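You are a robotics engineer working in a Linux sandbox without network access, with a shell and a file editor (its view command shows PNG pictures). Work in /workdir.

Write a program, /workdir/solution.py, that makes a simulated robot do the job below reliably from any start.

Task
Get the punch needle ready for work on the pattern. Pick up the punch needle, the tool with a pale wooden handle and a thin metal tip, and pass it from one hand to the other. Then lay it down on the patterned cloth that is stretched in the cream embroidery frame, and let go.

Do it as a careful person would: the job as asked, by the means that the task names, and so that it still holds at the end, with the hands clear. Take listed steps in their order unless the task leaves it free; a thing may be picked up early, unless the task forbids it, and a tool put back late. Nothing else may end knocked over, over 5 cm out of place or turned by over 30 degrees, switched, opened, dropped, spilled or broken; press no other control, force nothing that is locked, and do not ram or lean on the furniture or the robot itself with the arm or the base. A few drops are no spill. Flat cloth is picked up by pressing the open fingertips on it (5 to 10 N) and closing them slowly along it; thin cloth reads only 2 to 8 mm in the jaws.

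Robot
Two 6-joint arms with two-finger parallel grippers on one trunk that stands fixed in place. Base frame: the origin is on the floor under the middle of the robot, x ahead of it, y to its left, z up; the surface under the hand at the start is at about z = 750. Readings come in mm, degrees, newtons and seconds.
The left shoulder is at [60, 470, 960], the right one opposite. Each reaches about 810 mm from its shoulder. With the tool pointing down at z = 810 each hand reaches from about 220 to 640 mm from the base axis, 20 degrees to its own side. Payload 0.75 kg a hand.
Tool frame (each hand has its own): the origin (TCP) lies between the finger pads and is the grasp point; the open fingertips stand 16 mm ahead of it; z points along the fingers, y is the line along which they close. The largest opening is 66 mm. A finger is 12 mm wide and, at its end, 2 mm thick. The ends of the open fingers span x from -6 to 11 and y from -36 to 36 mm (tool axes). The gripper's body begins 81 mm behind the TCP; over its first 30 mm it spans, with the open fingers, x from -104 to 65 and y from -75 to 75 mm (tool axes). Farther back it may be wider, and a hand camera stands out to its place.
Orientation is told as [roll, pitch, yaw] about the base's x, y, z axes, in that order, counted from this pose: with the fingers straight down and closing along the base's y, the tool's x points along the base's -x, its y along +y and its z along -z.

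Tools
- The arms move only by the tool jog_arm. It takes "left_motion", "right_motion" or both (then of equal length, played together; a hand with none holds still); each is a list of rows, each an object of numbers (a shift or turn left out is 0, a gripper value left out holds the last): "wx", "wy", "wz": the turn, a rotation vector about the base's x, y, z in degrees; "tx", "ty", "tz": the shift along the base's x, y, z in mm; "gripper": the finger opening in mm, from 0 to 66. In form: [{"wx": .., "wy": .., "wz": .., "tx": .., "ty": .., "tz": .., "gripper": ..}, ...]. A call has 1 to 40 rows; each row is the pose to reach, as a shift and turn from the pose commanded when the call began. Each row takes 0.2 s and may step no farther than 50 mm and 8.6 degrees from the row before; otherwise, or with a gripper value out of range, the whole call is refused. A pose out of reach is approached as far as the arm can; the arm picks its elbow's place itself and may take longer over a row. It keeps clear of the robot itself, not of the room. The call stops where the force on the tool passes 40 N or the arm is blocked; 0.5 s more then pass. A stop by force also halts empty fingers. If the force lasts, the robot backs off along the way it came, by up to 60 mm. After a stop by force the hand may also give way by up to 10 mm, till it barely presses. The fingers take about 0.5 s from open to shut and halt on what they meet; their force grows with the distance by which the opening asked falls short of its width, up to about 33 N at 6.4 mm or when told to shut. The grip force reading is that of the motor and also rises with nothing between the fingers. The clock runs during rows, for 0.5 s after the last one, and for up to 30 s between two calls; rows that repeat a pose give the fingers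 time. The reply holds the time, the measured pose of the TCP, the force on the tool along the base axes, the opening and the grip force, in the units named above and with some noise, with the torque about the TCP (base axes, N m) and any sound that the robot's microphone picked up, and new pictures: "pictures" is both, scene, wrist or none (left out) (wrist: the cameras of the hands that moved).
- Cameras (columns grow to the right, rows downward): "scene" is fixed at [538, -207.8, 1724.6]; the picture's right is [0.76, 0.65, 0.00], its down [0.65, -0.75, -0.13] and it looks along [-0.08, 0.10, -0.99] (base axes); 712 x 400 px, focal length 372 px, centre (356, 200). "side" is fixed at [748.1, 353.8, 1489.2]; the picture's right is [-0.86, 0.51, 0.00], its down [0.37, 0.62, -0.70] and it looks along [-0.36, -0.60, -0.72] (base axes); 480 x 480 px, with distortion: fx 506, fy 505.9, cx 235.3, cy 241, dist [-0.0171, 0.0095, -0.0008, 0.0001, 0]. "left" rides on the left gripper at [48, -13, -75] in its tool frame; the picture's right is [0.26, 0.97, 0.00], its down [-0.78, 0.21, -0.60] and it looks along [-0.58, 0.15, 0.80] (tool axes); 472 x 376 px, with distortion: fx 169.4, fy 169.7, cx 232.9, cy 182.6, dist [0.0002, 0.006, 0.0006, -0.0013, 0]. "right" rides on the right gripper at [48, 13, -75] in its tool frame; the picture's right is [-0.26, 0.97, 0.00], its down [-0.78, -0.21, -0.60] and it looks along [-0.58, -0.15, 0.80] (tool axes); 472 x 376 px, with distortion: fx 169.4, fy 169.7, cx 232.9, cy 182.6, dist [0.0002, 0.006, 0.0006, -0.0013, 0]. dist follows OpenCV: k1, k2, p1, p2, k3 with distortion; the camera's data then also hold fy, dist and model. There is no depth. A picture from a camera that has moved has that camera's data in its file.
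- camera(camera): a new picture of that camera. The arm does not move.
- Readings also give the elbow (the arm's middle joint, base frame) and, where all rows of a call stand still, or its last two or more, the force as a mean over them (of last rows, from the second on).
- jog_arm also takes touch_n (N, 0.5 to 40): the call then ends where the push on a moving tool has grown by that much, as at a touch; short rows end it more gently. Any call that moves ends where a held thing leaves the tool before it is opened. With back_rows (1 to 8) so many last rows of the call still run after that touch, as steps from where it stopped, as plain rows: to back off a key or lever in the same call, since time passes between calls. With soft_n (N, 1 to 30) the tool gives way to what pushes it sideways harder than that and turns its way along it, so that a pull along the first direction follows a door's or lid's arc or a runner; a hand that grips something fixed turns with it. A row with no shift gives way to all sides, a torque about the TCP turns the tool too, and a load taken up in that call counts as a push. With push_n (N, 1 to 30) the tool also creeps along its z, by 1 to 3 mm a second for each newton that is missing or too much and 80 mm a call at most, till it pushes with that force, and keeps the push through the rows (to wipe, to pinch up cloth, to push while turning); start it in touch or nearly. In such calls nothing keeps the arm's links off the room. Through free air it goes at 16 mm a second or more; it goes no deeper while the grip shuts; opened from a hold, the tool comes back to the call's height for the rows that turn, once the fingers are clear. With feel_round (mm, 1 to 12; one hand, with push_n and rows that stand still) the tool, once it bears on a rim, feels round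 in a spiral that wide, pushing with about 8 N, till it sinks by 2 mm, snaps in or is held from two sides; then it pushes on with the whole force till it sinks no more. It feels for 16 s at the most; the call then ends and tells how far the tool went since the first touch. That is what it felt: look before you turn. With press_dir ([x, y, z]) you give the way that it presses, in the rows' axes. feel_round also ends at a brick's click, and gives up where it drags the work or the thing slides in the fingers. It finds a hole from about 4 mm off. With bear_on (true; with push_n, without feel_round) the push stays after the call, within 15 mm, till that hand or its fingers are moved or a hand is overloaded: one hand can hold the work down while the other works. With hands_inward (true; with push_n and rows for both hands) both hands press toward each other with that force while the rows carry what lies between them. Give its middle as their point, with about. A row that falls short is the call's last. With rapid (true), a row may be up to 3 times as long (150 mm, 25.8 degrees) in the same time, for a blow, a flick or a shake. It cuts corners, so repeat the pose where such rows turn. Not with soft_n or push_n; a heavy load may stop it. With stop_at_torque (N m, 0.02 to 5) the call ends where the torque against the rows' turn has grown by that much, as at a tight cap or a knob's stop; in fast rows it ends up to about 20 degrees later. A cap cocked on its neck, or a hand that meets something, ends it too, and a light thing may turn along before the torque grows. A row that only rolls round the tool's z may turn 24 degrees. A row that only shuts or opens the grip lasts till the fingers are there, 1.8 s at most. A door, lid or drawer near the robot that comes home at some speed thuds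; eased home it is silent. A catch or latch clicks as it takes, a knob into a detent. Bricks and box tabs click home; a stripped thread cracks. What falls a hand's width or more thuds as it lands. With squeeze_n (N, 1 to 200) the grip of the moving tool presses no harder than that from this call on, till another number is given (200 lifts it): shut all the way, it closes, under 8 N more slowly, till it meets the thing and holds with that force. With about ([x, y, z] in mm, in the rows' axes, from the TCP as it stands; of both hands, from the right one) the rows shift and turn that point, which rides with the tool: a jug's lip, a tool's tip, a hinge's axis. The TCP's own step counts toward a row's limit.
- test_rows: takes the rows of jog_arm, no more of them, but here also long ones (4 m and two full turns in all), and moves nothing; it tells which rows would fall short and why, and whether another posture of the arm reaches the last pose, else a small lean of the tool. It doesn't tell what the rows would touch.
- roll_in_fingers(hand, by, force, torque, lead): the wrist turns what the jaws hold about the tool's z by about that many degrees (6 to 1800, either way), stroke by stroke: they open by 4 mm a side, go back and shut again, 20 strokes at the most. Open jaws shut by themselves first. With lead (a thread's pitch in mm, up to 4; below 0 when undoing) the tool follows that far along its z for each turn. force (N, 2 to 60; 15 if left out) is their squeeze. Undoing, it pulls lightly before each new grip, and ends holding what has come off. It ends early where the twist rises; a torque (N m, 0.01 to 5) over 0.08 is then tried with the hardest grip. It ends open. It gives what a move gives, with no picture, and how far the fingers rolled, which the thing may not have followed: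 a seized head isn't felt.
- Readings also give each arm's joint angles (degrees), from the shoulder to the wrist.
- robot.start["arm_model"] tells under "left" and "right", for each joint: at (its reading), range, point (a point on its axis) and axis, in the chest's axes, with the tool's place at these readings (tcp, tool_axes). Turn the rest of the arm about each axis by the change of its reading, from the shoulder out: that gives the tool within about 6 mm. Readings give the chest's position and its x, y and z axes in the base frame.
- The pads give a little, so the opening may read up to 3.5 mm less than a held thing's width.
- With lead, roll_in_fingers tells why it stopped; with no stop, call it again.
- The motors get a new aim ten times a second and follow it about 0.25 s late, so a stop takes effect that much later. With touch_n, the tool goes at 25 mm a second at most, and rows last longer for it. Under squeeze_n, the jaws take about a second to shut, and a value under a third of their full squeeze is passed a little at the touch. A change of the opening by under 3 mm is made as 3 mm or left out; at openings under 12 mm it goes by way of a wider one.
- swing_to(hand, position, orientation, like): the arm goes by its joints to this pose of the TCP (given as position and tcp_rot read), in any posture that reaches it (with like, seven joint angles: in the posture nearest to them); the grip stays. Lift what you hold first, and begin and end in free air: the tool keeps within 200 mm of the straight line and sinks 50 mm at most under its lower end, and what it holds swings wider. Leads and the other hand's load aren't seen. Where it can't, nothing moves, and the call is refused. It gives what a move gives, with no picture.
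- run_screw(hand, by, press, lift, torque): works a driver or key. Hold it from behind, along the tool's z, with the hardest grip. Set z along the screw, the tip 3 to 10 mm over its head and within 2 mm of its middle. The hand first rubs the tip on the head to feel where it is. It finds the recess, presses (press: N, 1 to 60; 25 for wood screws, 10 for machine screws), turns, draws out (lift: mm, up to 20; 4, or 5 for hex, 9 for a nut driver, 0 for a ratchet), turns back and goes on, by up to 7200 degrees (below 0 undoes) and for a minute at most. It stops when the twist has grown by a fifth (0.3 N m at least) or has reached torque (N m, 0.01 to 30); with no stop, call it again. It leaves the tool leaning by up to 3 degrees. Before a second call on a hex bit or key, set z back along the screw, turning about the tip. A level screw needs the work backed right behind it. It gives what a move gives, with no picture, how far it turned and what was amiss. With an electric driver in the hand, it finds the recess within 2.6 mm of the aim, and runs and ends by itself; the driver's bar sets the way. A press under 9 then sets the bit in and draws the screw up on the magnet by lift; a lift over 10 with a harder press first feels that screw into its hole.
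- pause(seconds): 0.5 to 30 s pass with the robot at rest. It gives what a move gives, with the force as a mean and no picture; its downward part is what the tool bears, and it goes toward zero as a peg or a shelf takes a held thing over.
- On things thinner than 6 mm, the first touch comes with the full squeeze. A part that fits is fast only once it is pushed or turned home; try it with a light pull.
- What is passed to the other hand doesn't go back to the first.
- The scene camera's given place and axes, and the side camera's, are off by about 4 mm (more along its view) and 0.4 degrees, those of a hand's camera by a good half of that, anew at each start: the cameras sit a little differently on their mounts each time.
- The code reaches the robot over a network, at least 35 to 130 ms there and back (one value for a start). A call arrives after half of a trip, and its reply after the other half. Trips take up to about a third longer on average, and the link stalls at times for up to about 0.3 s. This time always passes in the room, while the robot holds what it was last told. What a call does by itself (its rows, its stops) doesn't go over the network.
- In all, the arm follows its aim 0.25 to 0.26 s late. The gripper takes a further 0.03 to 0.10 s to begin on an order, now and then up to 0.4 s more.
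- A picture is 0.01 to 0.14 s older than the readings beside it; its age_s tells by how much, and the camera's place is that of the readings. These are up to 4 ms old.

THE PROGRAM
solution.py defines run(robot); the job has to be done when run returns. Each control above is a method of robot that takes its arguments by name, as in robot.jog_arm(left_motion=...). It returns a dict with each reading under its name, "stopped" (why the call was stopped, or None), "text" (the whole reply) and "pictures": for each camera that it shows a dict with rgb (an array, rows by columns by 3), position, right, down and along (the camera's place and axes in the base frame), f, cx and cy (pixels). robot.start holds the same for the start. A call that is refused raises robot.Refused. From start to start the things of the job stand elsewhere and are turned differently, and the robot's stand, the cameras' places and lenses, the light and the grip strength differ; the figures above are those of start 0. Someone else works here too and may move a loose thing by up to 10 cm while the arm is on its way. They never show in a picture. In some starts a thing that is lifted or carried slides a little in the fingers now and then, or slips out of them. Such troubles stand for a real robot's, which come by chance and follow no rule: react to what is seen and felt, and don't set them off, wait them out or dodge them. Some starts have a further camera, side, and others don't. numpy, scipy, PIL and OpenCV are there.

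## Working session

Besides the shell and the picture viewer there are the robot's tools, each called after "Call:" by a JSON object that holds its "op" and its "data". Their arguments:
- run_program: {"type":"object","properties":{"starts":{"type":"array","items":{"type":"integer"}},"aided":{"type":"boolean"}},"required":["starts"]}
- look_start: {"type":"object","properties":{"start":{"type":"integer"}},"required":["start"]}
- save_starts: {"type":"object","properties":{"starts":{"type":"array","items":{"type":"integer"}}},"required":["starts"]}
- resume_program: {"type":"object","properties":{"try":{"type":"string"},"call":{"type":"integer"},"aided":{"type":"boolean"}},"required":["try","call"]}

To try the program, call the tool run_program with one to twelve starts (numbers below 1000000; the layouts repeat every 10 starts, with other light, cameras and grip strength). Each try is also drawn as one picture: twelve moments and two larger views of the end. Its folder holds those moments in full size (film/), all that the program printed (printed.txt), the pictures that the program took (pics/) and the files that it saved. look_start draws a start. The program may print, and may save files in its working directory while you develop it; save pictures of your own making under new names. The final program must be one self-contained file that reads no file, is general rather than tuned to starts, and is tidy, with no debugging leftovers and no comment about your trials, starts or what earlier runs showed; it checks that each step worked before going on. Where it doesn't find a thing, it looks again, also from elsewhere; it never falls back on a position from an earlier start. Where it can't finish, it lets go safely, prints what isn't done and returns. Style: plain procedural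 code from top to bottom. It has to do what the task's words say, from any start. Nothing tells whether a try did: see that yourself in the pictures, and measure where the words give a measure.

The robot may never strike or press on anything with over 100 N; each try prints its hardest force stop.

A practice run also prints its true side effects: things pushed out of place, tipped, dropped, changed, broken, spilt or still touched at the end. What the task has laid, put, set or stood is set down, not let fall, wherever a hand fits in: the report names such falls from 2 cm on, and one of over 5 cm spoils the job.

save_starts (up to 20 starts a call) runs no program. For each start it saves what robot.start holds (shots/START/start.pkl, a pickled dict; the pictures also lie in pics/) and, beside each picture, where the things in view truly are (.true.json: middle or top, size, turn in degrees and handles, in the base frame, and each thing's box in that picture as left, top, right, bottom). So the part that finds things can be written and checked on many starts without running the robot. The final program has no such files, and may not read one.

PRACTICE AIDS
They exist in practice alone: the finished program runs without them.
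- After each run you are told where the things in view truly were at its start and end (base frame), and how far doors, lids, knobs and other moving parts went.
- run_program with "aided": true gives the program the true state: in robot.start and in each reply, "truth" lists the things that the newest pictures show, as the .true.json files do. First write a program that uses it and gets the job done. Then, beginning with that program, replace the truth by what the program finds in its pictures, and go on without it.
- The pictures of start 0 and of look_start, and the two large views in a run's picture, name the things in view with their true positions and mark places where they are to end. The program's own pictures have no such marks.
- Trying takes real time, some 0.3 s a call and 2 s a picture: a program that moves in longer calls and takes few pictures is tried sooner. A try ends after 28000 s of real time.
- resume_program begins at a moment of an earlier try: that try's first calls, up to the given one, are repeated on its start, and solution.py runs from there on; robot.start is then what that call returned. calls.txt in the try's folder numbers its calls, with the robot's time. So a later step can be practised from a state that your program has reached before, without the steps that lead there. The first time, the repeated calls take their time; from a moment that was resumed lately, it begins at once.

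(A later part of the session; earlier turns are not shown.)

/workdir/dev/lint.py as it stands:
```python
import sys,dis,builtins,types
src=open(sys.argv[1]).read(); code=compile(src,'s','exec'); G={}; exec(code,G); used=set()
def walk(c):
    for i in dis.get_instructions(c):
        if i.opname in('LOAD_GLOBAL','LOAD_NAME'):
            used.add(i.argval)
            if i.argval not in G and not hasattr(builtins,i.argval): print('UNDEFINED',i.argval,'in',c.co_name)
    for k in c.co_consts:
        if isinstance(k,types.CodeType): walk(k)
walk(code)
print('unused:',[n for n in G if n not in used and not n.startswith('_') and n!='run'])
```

```bash
cd /workdir; ls; ls dev; cat -n dev/main.py | sed -n 1,420p
```

```text
dev
pics
runs
shots
solution.py
start0
build.sh
common.py
data.pkl
evalv.py
exp1.py
exp2.py
inj_move.py
inj_slip.py
lint.py
looks.py
main.py
main_v1.py
main_v2.py
main_v3.py
mkdata.py
recorder.py
sheet.py
show.py
summ.py
t3.py
t4.py
t5.py
t6.py
t7.py
t8.py
t_frame.py
t_moved.py
t_over.py
t_scene.py
t_search.py
t_wrist.py
variants.py
vision.py
zoom.py
     1	"""Pick up the punch needle, pass it to the other hand and lay it on the framed cloth.
     2	
     3	Lengths are in mm in the base frame. A needle pose is (middle of the handle, direction of the
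     4	metal tip); a hand pose is (TCP, matrix whose columns are the tool's axes). The dict `now` always
     5	holds the robot's latest readings.
     6	"""
     7	import itertools
     8	
     9	import cv2
    10	import numpy as np
    11	from scipy.spatial.transform import Rotation
    12	
    13	UP = np.array([0.0, 0.0, 1.0])
    14	TABLE_Z = 750.0
    15	CLOTH_Z = TABLE_Z + 60
    16	RIM_Z = TABLE_Z + 75
    17	CLUTTER_Z = TABLE_Z + 100
    18	CARRY_Z = RIM_Z + 50
    19	CLEAR_Z = TABLE_Z + 240
    20	PATTERN_HALF, CLOTH_HALF, RIM_HALF, FRILL_HALF = 150.0, 185.0, 208.0, 240.0
    21	PLAN_CORNERS = np.array([(150, -800), (1000, 800)])
    22	MAP_CELL = 6
    23	CREAM, TABLE_TINT = np.array([208.0, 203.0, 193.0]), np.array([1.0, 0.62, 0.33])
    24	
    25	# The turned handle: (distance from its middle toward the metal tip, radius).
    26	HANDLE = np.array([
    27	    (-45, 11.5), (-43.5, 12.2), (-38, 12.1), (-35, 10), (-32, 7.5), (-28, 6.3), (-23, 6),
    28	    (-17, 6.2), (-10, 7), (-3, 8.3), (4, 9.8), (10, 10.3), (15, 9.8), (20, 8.5), (25, 7.5),
    29	    (29, 7.6), (32, 8.8), (35, 11.5), (37, 14.3), (39, 15), (41.5, 14.8), (43, 12),
    30	    (43.5, 7.2), (49, 6.3), (50.5, 4)])
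    31	NEEDLE_ENDS = np.array([-54.0, 85.0])
    32	NECK = 19.5            # a neck lies this far to each side of the middle: one for each hand
    33	LYING_HEIGHT = 14.0
    34	
    35	SHOULDERS = {"left": np.array([60.0, 470.0, 960.0]), "right": np.array([60.0, -470.0, 960.0])}
    36	ARM_LINK, HAND_LENGTH = 303.0, 200.0
    37	PINCH = np.array([2.0, 0.0, 4.0])    # where the handle's axis belongs in the jaws (tool axes)
    38	HAND_CORNERS = np.array([(x, way * y, z) for way in (1, -1) for x, y, z in (
    39	    (0, 30, -10), (-15, 48, -35), (15, 48, -35), (-35, 75, -81), (35, 75, -81),
    40	    (-104, 30, -81), (65, 30, -81))])
    41	OPEN = 52
    42	
    43	
    44	# ---------------------------------------------------------------- geometry
    45	
    46	def unit(v):
    47	    v = np.asarray(v, float)
    48	    return v / np.maximum(np.linalg.norm(v, axis=-1, keepdims=True), 1e-9)
    49	
    50	
    51	def at_height(point, z):
    52	    return np.array([point[0], point[1], z], float)
    53	
    54	
    55	def level(direction):
    56	    return unit(at_height(direction, 0))
    57	
    58	
    59	def heading(degrees):
    60	    return np.array([np.cos(np.radians(degrees)), np.sin(np.radians(degrees)), 0])
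    61	
    62	
    63	def hand_pose(now, hand):
    64	    turn = Rotation.from_euler("xyz", now[hand + "_tcp_rot"], degrees=True).as_matrix()
    65	    return np.array(now[hand + "_position"], float), turn @ np.diag([-1.0, 1.0, -1.0])
    66	
    67	
    68	def tool_axes(ahead, fingers):
    69	    """Axes of a hand that closes across a rod along `ahead`, its camera looking that way."""
    70	    closing = unit(np.cross(ahead, fingers))
    71	    return np.column_stack([np.cross(closing, fingers), closing, fingers])
    72	
    73	
    74	def leaning_axes(ahead, pitch, roll):
    75	    """tool_axes with the fingers rolled about the rod from downward, then pitched ahead."""
    76	    below = unit(np.cross(ahead, np.cross(ahead, UP)))
    77	    rolled = Rotation.from_rotvec(roll * ahead, degrees=True).apply(below)
    78	    return tool_axes(ahead, np.cos(np.radians(pitch)) * rolled + np.sin(np.radians(pitch)) * ahead)
    79	
    80	
    81	def ahead_along(axis, axes):
    82	    """That one of the needle's two directions which leads away from the hand's camera."""
    83	    return -axis if axis @ axes[:, 0] > 0 else axis
    84	
    85	
    86	def grip_pose(needle, station, axes, gap):
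    87	    """The hand pose, pointing like axes, gap short of a grip station mm ahead of the middle."""
    88	    ahead = ahead_along(needle[1], axes)
    89	    axes = tool_axes(ahead, axes[:, 2])
    90	    return needle[0] + station * ahead - axes @ (PINCH + [0, 0, gap]), axes
    91	
    92	
    93	def carried(pose):
    94	    """The pose straight above, at the height at which the needle is carried."""
    95	    return at_height(pose[0], CARRY_Z), pose[1]
    96	
    97	
    98	def grip_of(held):
    99	    """The station at which a hand holds the needle, and the fingers' pitch against it."""
   100	    ahead = ahead_along(held[1], np.eye(3))
   101	    return (PINCH - held[0]) @ ahead, np.degrees(np.arcsin(ahead[2]))
   102	
   103	
   104	def into_hand(needle, pose):
   105	    return (needle[0] - pose[0]) @ pose[1], needle[1] @ pose[1]
   106	
   107	
   108	def out_of_hand(held, pose):
   109	    return pose[0] + pose[1] @ held[0], pose[1] @ held[1]
   110	
   111	
   112	def arm_posture(hand, pose):
   113	    """How far the wrist is from the shoulder, and its bend and twist in degrees."""
   114	    position, axes = pose
   115	    wrist = position - HAND_LENGTH * axes[:, 2] - SHOULDERS[hand]
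   116	    stretch, outward = np.linalg.norm(wrist), level(wrist)
   117	    slope = np.arcsin(wrist[2] / stretch) - np.arccos(min(stretch / (2 * ARM_LINK), 1))
   118	    bend = np.arccos(np.clip(axes[:, 2] @ (np.cos(slope) * outward + np.sin(slope) * UP), -1, 1))
   119	    sideways = np.cross(UP, outward)
   120	    twist = np.arctan2(-axes[:, 0] @ sideways, axes[:, 1] @ sideways)
   121	    return stretch, np.degrees(bend), np.degrees(twist)
   122	
   123	
   124	# ---------------------------------------------------------------- seeing
   125	
   126	def project(picture, points):
   127	    """Pixel columns and rows of points; far outside the picture if not in front of the lens."""
   128	    axes = np.array([picture["right"], picture["down"], picture["along"]], float)
   129	    seen = (points - np.asarray(picture["position"], float)) @ axes.T
   130	    depth = np.maximum(seen[..., 2], 1e-3)
   131	    x, y = np.clip(seen[..., 0] / depth, -3, 3), np.clip(seen[..., 1] / depth, -3, 3)
   132	    if picture.get("dist") is not None:
   133	        k1, k2, p1, p2, k3 = picture["dist"]
   134	        r2 = x * x + y * y
   135	        gain = 1 + r2 * (k1 + r2 * (k2 + r2 * k3))
   136	        x, y = (x * gain + 2 * p1 * x * y + p2 * (r2 + 2 * x * x),
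   137	                y * gain + 2 * p2 * x * y + p1 * (r2 + 2 * y * y))
   138	    return (picture["cx"] + picture["f"] * x - 0.5,
   139	            picture["cy"] + picture.get("fy", picture["f"]) * y - 0.5)
   140	
   141	
   142	def sample(picture, layers, points):
   143	    """Values of image layers at a two-dimensional array of points, zero outside the picture."""
   144	    columns, rows = project(picture, points)
   145	    return cv2.remap(layers, columns.astype(np.float32), rows.astype(np.float32), cv2.INTER_LINEAR)
   146	
   147	
   148	def shades(picture):
   149	    """Per pixel: tone from cloth (0) to table (1), yellowness beyond both, exposure, log green.
   150	
   151	    The colours of the cloth and the table are measured in the picture, which removes its cast.
   152	    """
   153	    rgb = cv2.GaussianBlur(np.asarray(picture["rgb"], np.float32), (0, 0), 0.7) + 8
   154	    light = rgb[..., 0] / np.percentile(rgb[..., 0], 90)
   155	    white = rgb[(light > 0.6) & (rgb[..., 0] < 1.65 * rgb[..., 2])]
   156	    rgb /= np.median(white, 0) if len(white) > 2000 else CREAM
   157	    red, green, blue = np.moveaxis(rgb, -1, 0)
   158	    warmth = np.log(red / blue)
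   159	    orange = rgb[(light > 0.42) & (warmth > 0.75) & (np.log(green / blue) > 0.44 * warmth)]
   160	    table = np.median(orange, 0) if len(orange) > 2000 else TABLE_TINT
   161	    yellow = rgb @ unit(np.cross(np.ones(3), table)) / (red + 0.06)
   162	    return warmth / np.log(table[0] / table[2]), yellow, light, np.log(green + 0.035)
   163	
   164	
   165	def colour_layers(picture):
   166	    """Per pixel: has it the wood's tone, yellowness, brightness, is it lit (the robot is black)."""
   167	    tone, yellow, light, brightness = shades(picture)
   168	    lit = np.interp(light, [0.32, 0.44], [0, 1])
   169	    wood = np.interp(tone, [0.03, 0.38, 0.5, 1.1], [0, 1, 1, 0]) * lit
   170	    return np.dstack([wood, yellow, brightness, lit]).astype(np.float32)
   171	
   172	
   173	def paleness(picture):
   174	    """Per pixel: 1 if it is pale like the cloth, 0 if it is too dark to tell, else -1."""
   175	    tone, _, light, _ = shades(picture)
   176	    return np.select([(tone < 0.25) & (light > 0.56), light > 0.38], [1, -1], 0).astype(np.float32)
   177	
   178	
   179	def handle_outline(middle, axis, eye):
   180	    """The handle's silhouette and its outward normals, in the plane of the axis that faces eye."""
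   181	    along = (eye - middle) @ axis
   182	    away = max(np.linalg.norm(np.cross(eye - middle, axis)), 30)
   183	    station = np.linspace(HANDLE[0, 0], HANDLE[-1, 0], 190)[:, None]
   184	    radius = np.interp(station, *HANDLE.T)
   185	    angle = np.linspace(0, np.pi, 41)
   186	    spread = away / (away - radius * np.cos(angle))
   187	    s, w = (along + (station - along) * spread).ravel(), (radius * np.sin(angle) * spread).ravel()
   188	    half = np.zeros(121)
   189	    np.maximum.at(half, np.rint(120 * (s - s.min()) / np.ptp(s)).astype(int), w)
   190	    s = np.r_[s.min(), np.linspace(s.min(), s.max(), 121), s.max()]
   191	    w = np.r_[0, half, 0]
   192	    length = np.r_[0, np.cumsum(np.hypot(np.diff(s), np.diff(w)))]
   193	    marks = np.linspace(1.5, length[-1] - 1.5, 40)
   194	    before, at, after = (np.c_[np.interp(marks + d, length, s), np.interp(marks + d, length, w)]
   195	                         for d in (-1.5, 0, 1.5))
   196	    normal = unit(after - before)[:, ::-1] * [-1, 1]
   197	    return np.r_[at, at[::-1] * [1, -1]], np.r_[normal, normal[::-1] * [1, -1]]
   198	
   199	
   200	def outline_match(picture, layers, middles, axes, margin):
   201	    """For each pose, the evidence that wood ends at its silhouette: 1 if it does all round.
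   202	
   203	    Stretches of the silhouette count by their length in the picture, hidden ones neither way.
   204	    """
   205	    eye = np.asarray(picture["position"], float)
   206	    points, normals = handle_outline(middles.mean(0), unit(axes.mean(0)), eye)
   207	    pixel = np.linalg.norm(middles.mean(0) - eye) / picture["f"]
   208	    plane = np.stack([axes, unit(np.cross(axes, eye - middles))], 1)
   209	    length = np.hypot(*np.gradient(project(picture, middles[:, None] + points @ plane), axis=2))
   210	    length = np.clip(length, 1e-3, 8 / pixel)
   211	    evidence = 0
   212	    for reach in (max(margin / 2, 0.8 * pixel), max(margin, 1.6 * pixel)):
   213	        inner, outer = (sample(picture, layers, middles[:, None] + (points + d * normals) @ plane)
   214	                        for d in (-min(reach, 5), reach))
   215	        wood, yellow, bright, _ = np.moveaxis(inner - outer, -1, 0)
   216	        edge = (0.3 * np.tanh(2.5 * wood) + 0.22 * np.tanh(80 * yellow)
   217	                + 0.18 * np.tanh(7 * np.abs(bright)) - 0.2)
   218	        evidence = evidence + edge * inner[..., 3] * outer[..., 3]
   219	    return (evidence * length).sum(1) / length.sum(1).mean()
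   220	
   221	
   222	def fit_needle(picture, layers, guesses, shifts, turns):
   223	    """The best (match, needle pose) found by a narrowing random search around each guess.
   224	
   225	    The rows of shifts (mm) and turns (rotation vectors, degrees) span a guess's uncertainty.
   226	    """
   227	    random = np.random.default_rng(0)
   228	    free = len(shifts) + len(turns)
   229	    fits = []
   230	    for middle, axis in guesses:
   231	        mean, spread = np.zeros(free), np.eye(free)
   232	        for margin in np.geomspace(7, 1.5, 16):
   233	            draws = random.multivariate_normal(mean, spread, 1200 if margin > 6 else 300)
   234	            middles = middle + draws[:, :len(shifts)] @ shifts
   235	            axes = Rotation.from_rotvec(draws[:, len(shifts):] @ turns, degrees=True).apply(axis)
   236	            match = outline_match(picture, layers, middles, axes, margin)
   237	            match -= 0.004 * (draws ** 2).sum(1)
   238	            best = np.argsort(-match)[:30]
   239	            steps = draws[best] - mean
   240	            mean, spread = draws[best].mean(0), 0.25 * spread + 0.75 * steps.T @ steps / len(best)
   241	        fits.append((match.max(), (middles[best].mean(0), unit(axes[best].mean(0)))))
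   242	    return max(fits, key=lambda fit: fit[0])
   243	
   244	
   245	def plan_places(cell, z):
   246	    """A level grid of points over the workplace."""
   247	    (x0, y0), (x1, y1) = PLAN_CORNERS
   248	    x, y = np.mgrid[x0:x1:cell, y0:y1:cell]
   249	    return np.dstack([x, y, np.full(x.shape, float(z))])
   250	
   251	
   252	def from_frame_middle(offsets, side):
   253	    """Half the side of the smallest square, turned like the frame, that holds each offset."""
   254	    return np.maximum(np.abs(offsets @ side), np.abs(offsets @ np.cross(UP, side)))
   255	
   256	
   257	def map_workplace(pictures):
   258	    """The big pale square's middle and turn, with a map of heights; empty if it isn't seen."""
   259	    places = plan_places(MAP_CELL, CLOTH_Z - 10)
   260	    pale = np.clip(sum(sample(picture, paleness(picture), places) for picture in pictures), -1, 1)
   261	    offsets = places[:121, :121] - places[60, 60]
   262	    sides = [heading(degrees) for degrees in range(-45, 45, 3)]
   263	    squares = [from_frame_middle(offsets, side) < FRILL_HALF - 3 for side in sides]
   264	    responses = np.array([cv2.filter2D(pale, -1, square / square.sum(),
   265	                                       borderType=cv2.BORDER_CONSTANT) for square in squares])
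   266	    best = responses.max((1, 2)).argmax()
   267	    if responses.max() < 0.45:
   268	        return {}
   269	    middle = at_height(places[responses[best] > responses.max() - 0.01].mean(0), CLOTH_Z)
   270	    distance = from_frame_middle(places - middle, sides[best])
   271	    clutter = cv2.morphologyEx(np.uint8(pale > 0.5), cv2.MORPH_OPEN, np.ones((5, 5)))
   272	    frill_z = np.interp(distance, [RIM_HALF, FRILL_HALF + 5], [RIM_Z, TABLE_Z + 20], right=TABLE_Z)
   273	    heights = np.select([distance < CLOTH_HALF, (clutter > 0) & (distance > FRILL_HALF + 35)],
   274	                        [CLOTH_Z, CLUTTER_Z], frill_z)
   275	    return {"cloth": middle, "side": sides[best], "heights": heights}
   276	
   277	
   278	def height_under(workplace, points):
   279	    heights = workplace["heights"]
   280	    cells = np.rint((points[..., :2] - PLAN_CORNERS[0]) / MAP_CELL).astype(int)
   281	    cells = np.clip(cells, 0, np.array(heights.shape) - 1)
   282	    return heights[cells[..., 0], cells[..., 1]]
   283	
   284	
   285	def lies_within(half_side, needle, workplace):
   286	    """Whether the whole needle lies in that square about the frame's middle."""
   287	    ends = needle[0] + NEEDLE_ENDS[:, None] * needle[1]
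   288	    return from_frame_middle(ends - workplace["cloth"], workplace["side"]).max() < half_side
   289	
   290	
   291	def search_needle(picture, workplace):
   292	    """(match, needle pose) for the likeliest places on the table and in the frame."""
   293	    cell = 3
   294	    layers = colour_layers(picture)
   295	    woodiness = 0.7 * layers[..., 0] + 0.5 * np.tanh(25 * layers[..., 1]) * layers[..., 3]
   296	    axes = [heading(degrees) for degrees in range(0, 180, 10)]
   297	    fits = []
   298	    for surface_z in (TABLE_Z, CLOTH_Z):
   299	        places = plan_places(cell, surface_z + LYING_HEIGHT)
   300	        wood = sample(picture, woodiness, places)
   301	        offsets = places[:41, :41] - places[20, 20]
   302	        responses = []
   303	        for axis in axes:
   304	            s, w = np.abs(offsets @ axis), np.abs(offsets @ np.cross(UP, axis))
   305	            core, flanks = (s < 45) & (w < 7), (s < 50) & (w > 14) & (w < 22)
   306	            responses.append(cv2.filter2D(wood, -1, core / core.sum() - flanks / flanks.sum()))
   307	        response, axis_at = np.max(responses, 0), np.argmax(responses, 0)
   308	        framed = from_frame_middle(places - workplace["cloth"], workplace["side"]) < RIM_HALF
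   309	        response[framed != (surface_z == CLOTH_Z)] = 0
   310	        for _ in range(4):
   311	            peak = np.unravel_index(response.argmax(), response.shape)
   312	            if response[peak] < 0.25:
   313	                break
   314	            guesses = [(places[peak], way * axes[axis_at[peak]]) for way in (1, -1)]
   315	            fits.append(fit_needle(picture, layers, guesses, np.diag([8, 8, 4]), [8 * UP]))
   316	            response[np.linalg.norm(places - places[peak], axis=-1) < 50] = 0
   317	    return fits
   318	
   319	
   320	def photograph(robot, camera):
   321	    return robot.camera(camera=camera)["pictures"][camera]
   322	
   323	
   324	def fixed_cameras(robot):
   325	    return [camera for camera in ("scene", "side") if camera in robot.start["pictures"]]
   326	
   327	
   328	def look_at_frame(robot, workplace, cameras):
   329	    """Bring the map of the workplace up to date, if new pictures show the frame."""
   330	    workplace.update(map_workplace([photograph(robot, camera) for camera in cameras]))
   331	
   332	
   333	def see_near(robot, hand, guesses, millimetres, degrees):
   334	    """(match, needle pose) from a new picture of this hand's camera."""
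   335	    picture = photograph(robot, hand)
   336	    across = level(np.cross(UP, guesses[0][1]))
   337	    turns = degrees * np.array([across, np.cross(guesses[0][1], across)])
   338	    return fit_needle(picture, colour_layers(picture), guesses, millimetres * np.eye(3), turns)
   339	
   340	
   341	def see_in_hand(robot, now, hand, held):
   342	    """The needle's pose in the tool's axes, measured anew because it may have slid."""
   343	    picture = photograph(robot, hand)
   344	    pose = hand_pose(now, hand)
   345	    x, y, z = pose[1].T
   346	    between_jaws = out_of_hand((held[0] * [1, 0, 1], unit(held[1] * [1, 0, 1])), pose)
   347	    match, needle = fit_needle(picture, colour_layers(picture), [between_jaws] * 4,
   348	                               [7 * x, 2 * y, 5 * z], [8 * y, 2 * z])
   349	    return into_hand(needle if match > 0.12 else between_jaws, pose)
   350	
   351	
   352	# ---------------------------------------------------------------- moving
   353	
   354	def jog(robot, now, rows):
   355	    """Play rows, given per hand; tells whether they ran to their end."""
   356	    try:
   357	        now.update(robot.jog_arm(**{hand + "_motion": rows[hand] for hand in rows}))
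   358	    except robot.Refused as refusal:
   359	        now["stopped"] = f"refused: {refusal}"
   360	    if now["stopped"]:
   361	        print("A move was", now["stopped"])
   362	    return not now["stopped"]
   363	
   364	
   365	def move(robot, now, goals, pace=35, opening=None):
   366	    """Take hands smoothly to their goal poses, by at most pace mm a row.
   367	
   368	    The way is measured from where they are read to be, which makes up for the joints' sag.
   369	    Tells whether they went all of it and still hold what they held.
   370	    """
   371	    laden = [hand for hand in goals if holds(now, hand)]
   372	    ways = {}
   373	    for hand, (position, axes) in goals.items():
   374	        here, turned = hand_pose(now, hand)
   375	        turn = Rotation.from_matrix(axes @ turned.T).as_rotvec(degrees=True)
   376	        ways[hand] = np.r_[position - here, turn]
   377	    steps = max(max(np.linalg.norm(way[:3]) / pace, np.linalg.norm(way[3:]) / 8)
   378	                for way in ways.values())
   379	    time = np.linspace(0, 1, int(np.clip(np.ceil(1.5 * steps), 2, 38)) + 1)[1:]
   380	    shares = np.r_[time * time * (3 - 2 * time), 1, 1]
   381	    jaws = {} if opening is None else {"gripper": opening}
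   382	    keys = ("tx", "ty", "tz", "wx", "wy", "wz")
   383	    rows = {hand: [dict(zip(keys, (share * way).tolist()), **jaws) for share in shares]
   384	            for hand, way in ways.items()}
   385	    return jog(robot, now, rows) and all(holds(now, hand) for hand in laden)
   386	
   387	
   388	def settle(robot, now, goals, within, pace=35, opening=None):
   389	    """move, repeated for the hands that friction leaves short; tells whether all arrived."""
   390	    for _ in range(4):
   391	        if not move(robot, now, goals, pace, opening):
   392	            return False
   393	        goals = {hand: goal for hand, goal in goals.items()
   394	                 if np.linalg.norm(goal[0] - hand_pose(now, hand)[0]) > within}
   395	        if not goals:
   396	            return True
   397	        pace = min(pace, 12)
   398	    return all(np.linalg.norm(goal[0] - hand_pose(now, hand)[0]) < 2 * within + 3
   399	               for hand, goal in goals.items())
   400	
   401	
   402	def travel(robot, now, hand, goal, opening=None):
   403	    """Go to a distant pose, by way of the untwisted wrist where the turn is a large one."""
   404	    here = hand_pose(now, hand)
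   405	    pace = 22 if holds(now, hand) else 35
   406	    if abs(arm_posture(hand, goal)[2] - arm_posture(hand, here)[2]) > 140:
   407	        between = (here[0] + goal[0]) / 2
   408	        between[2] = max(here[0][2], goal[0][2])
   409	        untwisted = leaning_axes(level(between - SHOULDERS[hand]), 20, 0)
   410	        if not move(robot, now, {hand: (between, untwisted)}, pace, opening):
   411	            return False
   412	    return settle(robot, now, {hand: goal}, 15, pace, opening)
   413	
   414	
   415	def withdraw(robot, now, hand, distance):
   416	    """Draw the hand back along its fingers."""
   417	    position, axes = hand_pose(now, hand)
   418	    return settle(robot, now, {hand: (position - distance * axes[:, 2], axes)}, 25, pace=20)
   419	
   420	
```

```bash
cd /workdir; cat -n dev/main.py | sed -n 420,900p
```

```text
   420	
   421	def set_jaws(robot, now, hand, opening, rows=4):
   422	    """Open or shut the jaws gradually, and go on with it if a stop halts them."""
   423	    for _ in range(3):
   424	        widths = np.interp(range(1, rows + 3), [0, rows], [now[hand + "_gripper_width"], opening])
   425	        if jog(robot, now, {hand: [{"gripper": width} for width in widths.clip(0, 66).tolist()]}):
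   426	            return
   427	
   428	
   429	def holds(now, hand):
   430	    return 4 < now[hand + "_gripper_width"] < 33 and now[hand + "_grasp_force"] > 5
   431	
   432	
   433	def lower(robot, now, hand, goal, slant=UP, opening=None):
   434	    """Go down along slant in small steps till something bears the hand, as it should at goal.
   435	
   436	    Joint friction reads as an upward force too, so the higher the hand still is, the larger
   437	    the rise that counts as a touch.
   438	    """
   439	    friction = max(now[hand + "_force"][2], 4.5)
   440	    for _ in range(25):
   441	        height = hand_pose(now, hand)[0][2] - goal[0][2]
   442	        force = now[hand + "_force"][2]
   443	        if force - friction > min(2 + 0.5 * height, 8) or height < -8:
   444	            return True
   445	        if height > 10 and force < friction + 1.5:
   446	            friction = max(friction, force)
   447	        step = np.clip(height - 12, 3.5, 10)
   448	        position = goal[0] + (height - step) * (slant / slant[2] if height > step else UP)
   449	        if not move(robot, now, {hand: (position, goal[1])}, 6, opening):
   450	            return False
   451	    return False
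   452	
   453	
   454	def rest_pose(hand, swing=25):
   455	    """A pose high up in front of the hand's shoulder, swung inward by so many degrees."""
   456	    outward = heading(-swing * np.sign(SHOULDERS[hand][1]))
   457	    return at_height(SHOULDERS[hand] + 370 * outward, CLEAR_Z + 40), leaning_axes(heading(0), 0, 0)
   458	
   459	
   460	def rest(robot, now, swing=25):
   461	    for hand in SHOULDERS:
   462	        travel(robot, now, hand, rest_pose(hand, swing))
   463	
   464	
   465	# ---------------------------------------------------------------- the steps of the job
   466	
   467	def find_workplace(robot, now):
   468	    """Map the workplace; if the frame is hidden, swing the arms aside and look again."""
   469	    workplace = {}
   470	    look_at_frame(robot, workplace, fixed_cameras(robot))
   471	    for swing in (25, 45):
   472	        if not workplace:
   473	            rest(robot, now, swing)
   474	            look_at_frame(robot, workplace, fixed_cameras(robot) + list(SHOULDERS))
   475	    return workplace
   476	
   477	
   478	def find_needle(robot, now, hand, workplace, misses=()):
   479	    """Look for the lying needle with one camera after another, then from other arm poses.
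   480	
   481	    A match counts for more on the cloth, where nothing else resembles wood, and for less at the
   482	    places in misses, where a close look has shown no needle.
   483	    """
   484	    best, found = 0.35, None
   485	    for swing in (None, 25, 45):
   486	        if swing:
   487	            rest(robot, now, swing)
   488	        for camera in fixed_cameras(robot) + [hand]:
   489	            for match, needle in search_needle(photograph(robot, camera), workplace):
   490	                match += 0.3 * lies_within(CLOTH_HALF, needle, workplace)
   491	                match -= 0.25 * sum(np.linalg.norm(needle[0] - miss) < 35 for miss in misses)
   492	                if match > best:
   493	                    best, found = match, needle
   494	            if best > 0.7:
   495	                return found
   496	    return found
   497	
   498	
   499	def easiest(hand, poses, workplace):
   500	    """The pose that is least leaning, twisted, stretched out and hemmed in; None if none fits."""
   501	    best, found = np.inf, None
   502	    for position, axes in poses:
   503	        stretch, bend, twist = arm_posture(hand, (position, axes))
   504	        pitch, roll = np.degrees(np.arcsin(axes[2, :2]))
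   505	        corners = position + HAND_CORNERS @ axes.T
   506	        room = np.min(corners[:, 2] - height_under(workplace, corners))
   507	        strain = np.linalg.norm([
   508	            roll / 21, pitch / 29, twist / 130, max(abs(twist) - 135, 0) / 5,
   509	            max(stretch - 530, 0) / 22, max(25 - bend, 0) / 8, max(15 - room, 0) / 7])
   510	        if strain < best and stretch < 585 and room > -25:
   511	            best, found = strain, (position, axes)
   512	    return found
   513	
   514	
   515	def beside_frame(needle, workplace):
   516	    return RIM_HALF < from_frame_middle(needle[0] - workplace["cloth"], workplace["side"]) < FRILL_HALF + 45
   517	
   518	
   519	def close_in(robot, now, hand, needle, workplace):
   520	    """Approach the needle's nearer neck by sight. Returns the needle's pose, or None if not seen."""
   521	    for _ in range(3):
   522	        ways = itertools.product((needle[1], -needle[1]), range(-15, 41, 5), range(-45, 46, 5))
   523	        grip = easiest(hand, [grip_pose(needle, -NECK, leaning_axes(*way), 0) for way in ways], workplace)
   524	        if not (grip and travel(robot, now, hand, grip_pose(needle, -NECK, grip[1], 105), OPEN)):
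   525	            return None
   526	        expected = needle
   527	        match, needle = see_near(robot, hand, [needle, (needle[0], -needle[1])] * 2, 12, 6)
   528	        if match < 0.25:
   529	            return None
   530	        if np.linalg.norm(needle[0] - expected[0]) < 30 and abs(needle[1] @ expected[1]) > 0.96:
   531	            break
   532	    for gap, opening in ((55, 32),) if beside_frame(needle, workplace) else ((55, OPEN), (25, OPEN)):
   533	        if not settle(robot, now, {hand: grip_pose(needle, -NECK, grip[1], gap)}, gap / 5, 14, opening):
   534	            return None
   535	        match, needle = see_near(robot, hand, [needle] * 2, 6, 6)
   536	        if match < 0.12:
   537	            return None
   538	    return needle
   539	
   540	
   541	def pick_up(robot, now, hand, needle, workplace):
   542	    """Grip the needle that lies just under the hand and lift it. Returns its pose in the hand."""
   543	    goal = grip_pose(needle, -NECK, hand_pose(now, hand)[1], 3)
   544	    if not lower(robot, now, hand, goal, goal[1][:, 2], 29 if beside_frame(needle, workplace) else 38):
   545	        return None
   546	    pose = hand_pose(now, hand)
   547	    if np.linalg.norm(pose[0] - goal[0]) > 15:
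   548	        return None
   549	    set_jaws(robot, now, hand, 0)
   550	    for _ in range(2):
   551	        if holds(now, hand) and settle(robot, now, {hand: carried(pose)}, 25, pace=20):
   552	            return see_in_hand(robot, now, hand, into_hand(needle, pose))
   553	    return None
   554	
   555	
   556	def fetch(robot, now, hand, workplace):
   557	    """Find and pick up the needle, looking anew after a miss. Returns its pose in the hand."""
   558	    misses = []
   559	    for _ in range(6):
   560	        needle = find_needle(robot, now, hand, workplace, misses)
   561	        if needle is None:
   562	            break
   563	        seen = close_in(robot, now, hand, needle, workplace)
   564	        held = seen and pick_up(robot, now, hand, seen, workplace)
   565	        if held:
   566	            return held
   567	        print(f"The {hand} hand did not get the needle; looking again.")
   568	        if not seen:
   569	            misses.append(needle[0])
   570	        let_go_safely(robot, now, hand, workplace)
   571	    return None
   572	
   573	
   574	def take_over(robot, now, giver, taker, held, workplace):
   575	    """Offer the free neck between the arms and shut the other hand on it.
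   576	
   577	    Returns the needle's pose in the taker once both hands hold it, else None.
   578	    """
   579	    side = np.sign(SHOULDERS[giver][1])
   580	    pitch = grip_of(held)[1]
   581	    ahead = heading(-side * pitch / 2)
   582	    meeting = np.array([np.clip(workplace["cloth"][0] - 115, 440, 485), 15 * side, CARRY_Z])
   583	    offering, taking = leaning_axes(ahead, pitch, -75 * side), leaning_axes(ahead, 0, 45 * side)
   584	    if not travel(robot, now, giver, (meeting - offering @ held[0], offering)):
   585	        return None
   586	    slid = see_in_hand(robot, now, giver, held)
   587	    guesses = [out_of_hand(pose, hand_pose(now, giver)) for pose in (slid, held)] * 3
   588	    gripped_at = grip_of(slid)[0]
   589	    station = -np.copysign(max(NECK, 33 - abs(gripped_at)), gripped_at)
   590	
   591	    if not travel(robot, now, taker, grip_pose(guesses[0], station, taking, 80), OPEN):
   592	        return None
   593	    for gap, doubt in ((45, 13), (0, 5)):
   594	        match, needle = see_near(robot, taker, guesses, doubt, 7)
   595	        goal = grip_pose(needle, station, taking, gap)
   596	        if not (match > 0.15 and holds(now, giver)
   597	                and settle(robot, now, {taker: goal}, 3 + gap / 10, pace=12)):
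   598	            return None
   599	        guesses = [needle] * 4
   600	    taken = into_hand(needle, hand_pose(now, taker))
   601	    set_jaws(robot, now, taker, 0)
   602	    return taken if holds(now, taker) else None
   603	
   604	
   605	def pass_over(robot, now, giver, taker, held, workplace):
   606	    """Pass the needle on, or put it back if that fails. Returns its pose in the taker, or None."""
   607	    position, axes = hand_pose(now, giver)
   608	    for _ in range(3):
   609	        taken = take_over(robot, now, giver, taker, held, workplace)
   610	        if taken:
   611	            set_jaws(robot, now, giver, 66)
   612	            passed = holds(now, taker)
   613	            withdraw(robot, now, giver, 90)
   614	            if passed:
   615	                return taken
   616	        release(robot, now, taker)
   617	        if not holds(now, giver):
   618	            break
   619	    travel(robot, now, taker, rest_pose(taker))
   620	    set_down(robot, now, giver, lying_pose(held, position + axes @ held[0], axes, workplace), workplace)
   621	    return None
   622	
   623	
   624	def lying_pose(held, spot, axes, workplace):
   625	    """The hand pose with these axes that has the needle centred on spot, touching the surface."""
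   626	    middle, axis = axes @ held[0], axes @ held[1]
   627	    lowest = np.min(middle[2] + HANDLE[:, 0] * axis[2] - HANDLE[:, 1])
   628	    centre = middle + NEEDLE_ENDS.mean() * axis
   629	    return at_height(spot - centre, height_under(workplace, spot) - lowest), axes
   630	
   631	
   632	def pose_on_pattern(hand, held, workplace):
   633	    """The easiest hand pose that has the needle lying level in the middle of the cloth."""
   634	    pitch = np.clip(grip_of(held)[1], -30, 40)
   635	    ways = itertools.product(range(-90, 121, 15), range(-25, 26, 5))
   636	    return easiest(hand, [lying_pose(held, workplace["cloth"], leaning_axes(heading(turn), pitch, roll), workplace)
   637	                          for turn, roll in ways], workplace)
   638	
   639	
   640	def release(robot, now, hand):
   641	    """Open the hand and take it up out of the way."""
   642	    set_jaws(robot, now, hand, max(now[hand + "_gripper_width"], 42), rows=6)
   643	    if hand_pose(now, hand)[0][2] < CLEAR_Z - 50:
   644	        withdraw(robot, now, hand, 110)
   645	
   646	
   647	def let_go_safely(robot, now, hand, workplace):
   648	    """release, but only after lowering what the hand still holds to the surface under it."""
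   649	    position, axes = hand_pose(now, hand)
   650	    if holds(now, hand):
   651	        surface_z = height_under(workplace, position)
   652	        lower(robot, now, hand, (at_height(position, surface_z + LYING_HEIGHT), axes))
   653	    release(robot, now, hand)
   654	
   655	
   656	def set_down(robot, now, hand, goal, workplace):
   657	    """Lower the needle from above to goal and let go; False if it was lost or didn't get there."""
   658	    for _ in range(3):
   659	        if (goal and holds(now, hand) and travel(robot, now, hand, carried(goal))
   660	                and settle(robot, now, {hand: (goal[0] + 28 * UP, goal[1])}, 20, pace=12)
   661	                and lower(robot, now, hand, goal)):
   662	            release(robot, now, hand)
   663	            return True
   664	    let_go_safely(robot, now, hand, workplace)
   665	    return False
   666	
   667	
   668	def lay_on_pattern(robot, now, hand, held, workplace):
   669	    """Carry the needle over the cloth, check there on both of them, and set it down."""
   670	    goal = pose_on_pattern(hand, held, workplace)
   671	    if goal and holds(now, hand) and travel(robot, now, hand, carried(goal)):
   672	        look_at_frame(robot, workplace, fixed_cameras(robot))
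   673	        goal = pose_on_pattern(hand, see_in_hand(robot, now, hand, held), workplace) or goal
   674	    return set_down(robot, now, hand, goal, workplace)
   675	
   676	
   677	def run(robot):
   678	    now = dict(robot.start)
   679	    workplace = find_workplace(robot, now)
   680	    if not workplace:
   681	        print("Not done: the embroidery frame was not found, so the needle was left alone.")
   682	        return
   683	    taker, giver = sorted(SHOULDERS, key=lambda h: np.linalg.norm(SHOULDERS[h] - workplace["cloth"]))
   684	    travel(robot, now, taker, rest_pose(taker))
   685	
   686	    for _ in range(5):
   687	        held = fetch(robot, now, giver, workplace)
   688	        taken = held and pass_over(robot, now, giver, taker, held, workplace)
   689	        if taken or not held:
   690	            break
   691	        print("The needle did not get to the other hand; starting over.")
   692	    if not taken:
   693	        rest(robot, now)
   694	        print("Not done: the needle was not", "passed over" if held else "picked up and passed over",
   695	              "and is not on the pattern.")
   696	        return
   697	
   698	    for attempt in range(5):
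   699	        held = fetch(robot, now, taker, workplace) if attempt else taken
   700	        laid = held and lay_on_pattern(robot, now, taker, held, workplace)
   701	        rest(robot, now)
   702	        if not held:
   703	            break
   704	        look_at_frame(robot, workplace, fixed_cameras(robot))
   705	        needle = laid and find_needle(robot, now, taker, workplace)
   706	        if needle and lies_within(PATTERN_HALF, needle, workplace):
   707	            print("Done: the needle was passed from hand to hand and lies on the pattern.")
   708	            return
   709	    print("Not done: the needle was passed over, but could not be laid on the pattern.")
```

```bash
cd /workdir; cat dev/build.sh; echo ------; cat dev/recorder.py; echo ------; cat dev/inj_slip.py; echo ------; cat dev/inj_move.py; echo -----; cat dev/summ.py; ls runs | tail -15
```

```text
cd /workdir/dev; cat main.py "$@" > ../solution.py; python3 lint.py ../solution.py; awk 'length>100{print "long line",FNR}' main.py | xargs
------


# ---- development recorder ----
import pickle as _pickle, sys as _sys
_run = run
_LOG = []
def _where():
    f = _sys._getframe(2); names = []
    while f and f.f_code.co_name != 'run':
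        if f.f_code.co_name not in ('jog', 'photograph', 'g', '<listcomp>'): names.append(f.f_code.co_name)
        f = f.f_back
    return '/'.join(names[::-1])
class _Rec:
    def __init__(s, r):
        s._r = r; s.start = r.start; s.Refused = r.Refused; s.hook = None; _LOG.append(('start', {}, r.start))
    def __getattr__(s, n):
        f = getattr(s._r, n)
        def g(**k):
            tag = _where()
            if s.hook: k = s.hook(s, n, k, tag) or k
            o = f(**k); o['tag'] = tag; _LOG.append((n, k, o)); return o
        return g
def _trace(name):
    f = globals()[name]
    def g(*a, **k):
        o = f(*a, **k); _LOG.append(('note', name, {'out': o, 'args': [x for x in a if not isinstance(x, (dict, _Rec)) and name not in ('easiest', 'map_workplace')]})); return o
    globals()[name] = g
for _n in ('see_near', 'see_in_hand', 'search_needle', 'lower', 'easiest', 'map_workplace'):
    _trace(_n)
def _prepare(r): pass
def run(robot):
    r = _Rec(robot)
    try:
        _prepare(r)
        _run(r)
    finally:
        _pickle.dump(_LOG, open('log.pkl', 'wb'))
------

# ---- development: the needle is lost once ----
_LAY = [(496,45),(530,60),(552,162),(431,109),(395,64),(475,116),(431,126),(444,141),(544,135),(557,114)]
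_CASES = [('left','pick_up/settle/move',0.7),('left','take_over/travel/settle/move',0.6),('left','take_over/settle/move',0),
          ('right','pass_over/withdraw',0),('right','lay_on_pattern/travel',0.35),('right','pass_over/withdraw',0),
          ('right','lay_on_pattern/travel',0.7),('left','take_over/set_jaws',0),('left','take_over/settle/move',0),('right','set_down/lower',0)]
def _prepare(r):
    t = [t for t in r.start['truth'] if t['name'] == 'punch needle'][0]['centre']
    i = int(np.argmin(np.linalg.norm(np.array(_LAY) - t[:2], axis=1)))
    hand, where, frac = _CASES[(i + _SHIFT) % 10]
    print(hand[0], where[:8], where[-6:], frac)
    def hook(s, n, k, tag):
        if n != 'jog_arm' or where not in tag: return
        s.hook = None; _LOG.append(('note', 'mark', {'out': 'DROP'}))
        key = hand + '_motion'
        if key in k:
            rows = k[key]; j = int(frac * (len(rows) - 2)); rows = rows[:j + 1] + [dict(x, gripper=34) for x in rows[j + 1:j + 2]]
            return {key: rows + [dict(rows[-1], gripper=34)] * 3 + [dict(rows[-1], gripper=0)] * 3}
        s.jog_arm(**{key: [{'gripper': 45}] * 3})
        if hand == 'left':
            s.jog_arm(**{key: [{'wx': 8 * j} for j in (1, 2, 3, 4, 4, 4, 3, 2, 1, 0)]})
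        s.jog_arm(**{key: [{'gripper': 0}] * 3})
    r.hook = hook
_SHIFT = 0
------

# ---- development: the needle lies elsewhere than first seen; no side camera ----
def _prepare(r):
    global find_needle
    rng = np.random.default_rng(int(np.asarray(r.start['pictures']['scene']['rgb']).sum()))
    now = dict(r.start); W = find_workplace(r, now)
    travel(r, now, 'right', rest_pose('right'))
    old = find_needle(r, now, 'left', W)
    held = fetch(r, now, 'left', W)
    cx, cy = W['cloth'][:2]
    while True:
        spot = old[0] + 15 * old[1] + rng.uniform(70, 100) * heading(rng.uniform(0, 360))
        u = Rotation.from_euler('z', rng.uniform(-50, 50), degrees=True).apply(old[1])
        ends = spot + np.linspace(-70, 70, 9)[:, None] * u
        if ends[:, 0].min() < cx - 190 or ends[:, 1].min() < cy + 262 or ends[:, 0].max() > cx + 130: continue
        ahead = u * np.sign(ahead_along(held[1], np.eye(3)) @ held[1])
        goal = easiest('left', [lying_pose(held, spot, leaning_axes(ahead, grip_of(held)[1] + dp, roll), W) for roll in range(-35, 36, 5) for dp in (0, 5)], W)
        if goal and arm_posture('left', goal)[0] < 570 and abs(arm_posture('left', goal)[2]) < 160: break
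    print('moved', old[0].round(), spot.round())
    set_down(r, now, 'left', goal, W)
    rest(r, now); set_jaws(r, now, 'left', 66)
    now['pictures'] = {k: v for k, v in r.start['pictures'].items() if k != 'side'}
    r.start = now
    _LOG.append(('note', 'mark', {'out': 'go'}))
    real = find_needle
    def once(*a):
        global find_needle
        find_needle = real
        return old
    find_needle = once
-----
from common import *
import sys
for d in sorted(glob.glob(f'/workdir/runs/{sys.argv[1]}_*'),key=lambda d:int(d.split('start')[1])):
    d=os.path.basename(d); L=log(d); s=''; last=None; F=0
    for n,k,r in L:
        if n=='note':
            o=r['out']
            if k=='search_needle': s+=' S%.2f'%max([x[0] for x in o]+[0])
            if k=='mark': s+=' <<%s>>'%o
            if k=='easiest' and not o: s+=' NOPOSE'
            if k=='map_workplace': s+=' M(%d,%d)'%tuple(o['cloth'][:2]) if o else ' NOMAP'
            if k=='mark' and o=='go': s=''
            if k=='see_near': s+=' %s%.2f'%(r['args'][0][0],o[0])
            if k=='see_in_hand' and o:
                ah=-o[1]*np.sign(o[1][0]); st=(np.array([2,0,4])-o[0])@ah; dz=o[0][2]+ah[2]*(2-o[0][0])/ah[0]
                s+=' H(%.0f,z%.0f,p%.0f,w%.0f)'%(st,dz,np.degrees(np.arcsin(ah[2])),last[r['args'][0]+'_gripper_width'])
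            if k=='lower':
                h,goal=r['args'][:2]; t=thing(last); s+=' low(%s%.0f,F%.0f%s)'%('' if o else 'FAIL ',last[h+'_position'][2]-goal[0][2],last[h+'_force'][2],',%d'%t['centre'][2] if t else '')
        elif 'left_force' in r:
            last=r; F=max(F,*[np.linalg.norm(r[h+'_force']) for h in('left','right')])
            if r['stopped']: s+=' STOP[%s t%s: %s]'%(r['tag'].replace('/settle/move',''),r['time'],r['stopped'][28:62])
    print(d[4:],'t%.0f F%.0f'%(last['time'],F),s,'|',' '.join(l[:22] for l in open(f'/workdir/runs/{d}/printed.txt').read().splitlines() if not l.startswith('A move')))
010_start205
010_start206
010_start207
010_start208
010_start209
011_start210
011_start211
011_start212
011_start213
011_start214
011_start215
011_start216
011_start217
011_start218
011_start219
```

```bash
cd /workdir; sh dev/build.sh recorder.py
```

```text
unused: []
long line 516 long line 520 long line 523 long line 532 long line 533 long line 544 long line 620 long line 636 long line 683 long line 694
```

Call:
{"op": "run_program", "data": {"starts": [300,301]}}

```text
start 300: the program ran to its end; ended at 91 s after 55 calls; force stops 0; side effects: none; picture: runs/012_start300/film.png
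truly, at the start (base frame, mm): punch needle middle [496.0, 45.0, 764.0], turned 151.0 degrees; stretched cloth top [553.0, -264.0, 810.0], turned -90.0 degrees; embroidery frame middle [555.0, -270.0, 787.0], turned -90.0 degrees; white yarn middle [556.0, 263.0, 753.0]
truly, at the end (base frame, mm): punch needle middle [549.0, -275.0, 824.0], turned 133.0 degrees; stretched cloth top [552.0, -265.0, 810.0], turned -90.0 degrees; embroidery frame middle [555.0, -271.0, 787.0], turned -90.0 degrees; pen pot middle [440.0, 475.0, 799.0], turned -90.0 degrees; white yarn middle [556.0, 263.0, 753.0]; dial middle [580.0, 475.0, 798.0], turned to 0.0 degrees (shut 0.0, open 355.0); kitchen timer middle [580.0, 475.0, 767.0], turned -70.0 degrees; yarn skein middle [755.0, 255.0, 798.0], turned -90.0 degrees
truly, parts that move: dial turns from 0 (shut) to 355 (open) degrees: 0 at the start, 0 to 0 on the way, 0 at the end
Done: the needle was passed from hand to hand and lies on the pattern.

start 301: the program ran to its end; ended at 97 s after 56 calls; force stops 0; side effects: none; picture: runs/012_start301/film.png
truly, at the start (base frame, mm): punch needle middle [530.0, 60.0, 764.0], turned -46.0 degrees; stretched cloth top [553.0, -314.0, 810.0], turned -90.0 degrees; embroidery frame middle [555.0, -321.0, 787.0], turned -90.0 degrees; white yarn middle [556.0, 213.0, 753.0]; pen pot middle [440.0, 425.0, 799.0], turned -90.0 degrees; marker pen middle [720.0, 19.0, 759.0], turned -90.0 degrees; yarn skein middle [755.0, 205.0, 798.0], turned -90.0 degrees; dial middle [580.0, 425.0, 798.0], turned to 0.0 degrees (shut 0.0, open 355.0); kitchen timer middle [580.0, 425.0, 767.0], turned -70.0 degrees
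truly, at the end (base frame, mm): punch needle middle [552.0, -323.0, 824.0], turned 16.0 degrees; stretched cloth top [553.0, -314.0, 810.0], turned -90.0 degrees; pen pot middle [440.0, 425.0, 799.0], turned -90.0 degrees; embroidery frame middle [555.0, -321.0, 787.0], turned -90.0 degrees; dial middle [580.0, 425.0, 798.0], turned to 0.0 degrees (shut 0.0, open 355.0); white yarn middle [556.0, 213.0, 753.0]; kitchen timer middle [580.0, 425.0, 767.0], turned -70.0 degrees; yarn skein middle [755.0, 205.0, 798.0], turned -90.0 degrees
truly, parts that move: dial turns from 0 (shut) to 355 (open) degrees: 0 at the start, 0 to 0 on the way, 0 at the end
Done: the needle was passed from hand to hand and lies on the pattern.
```

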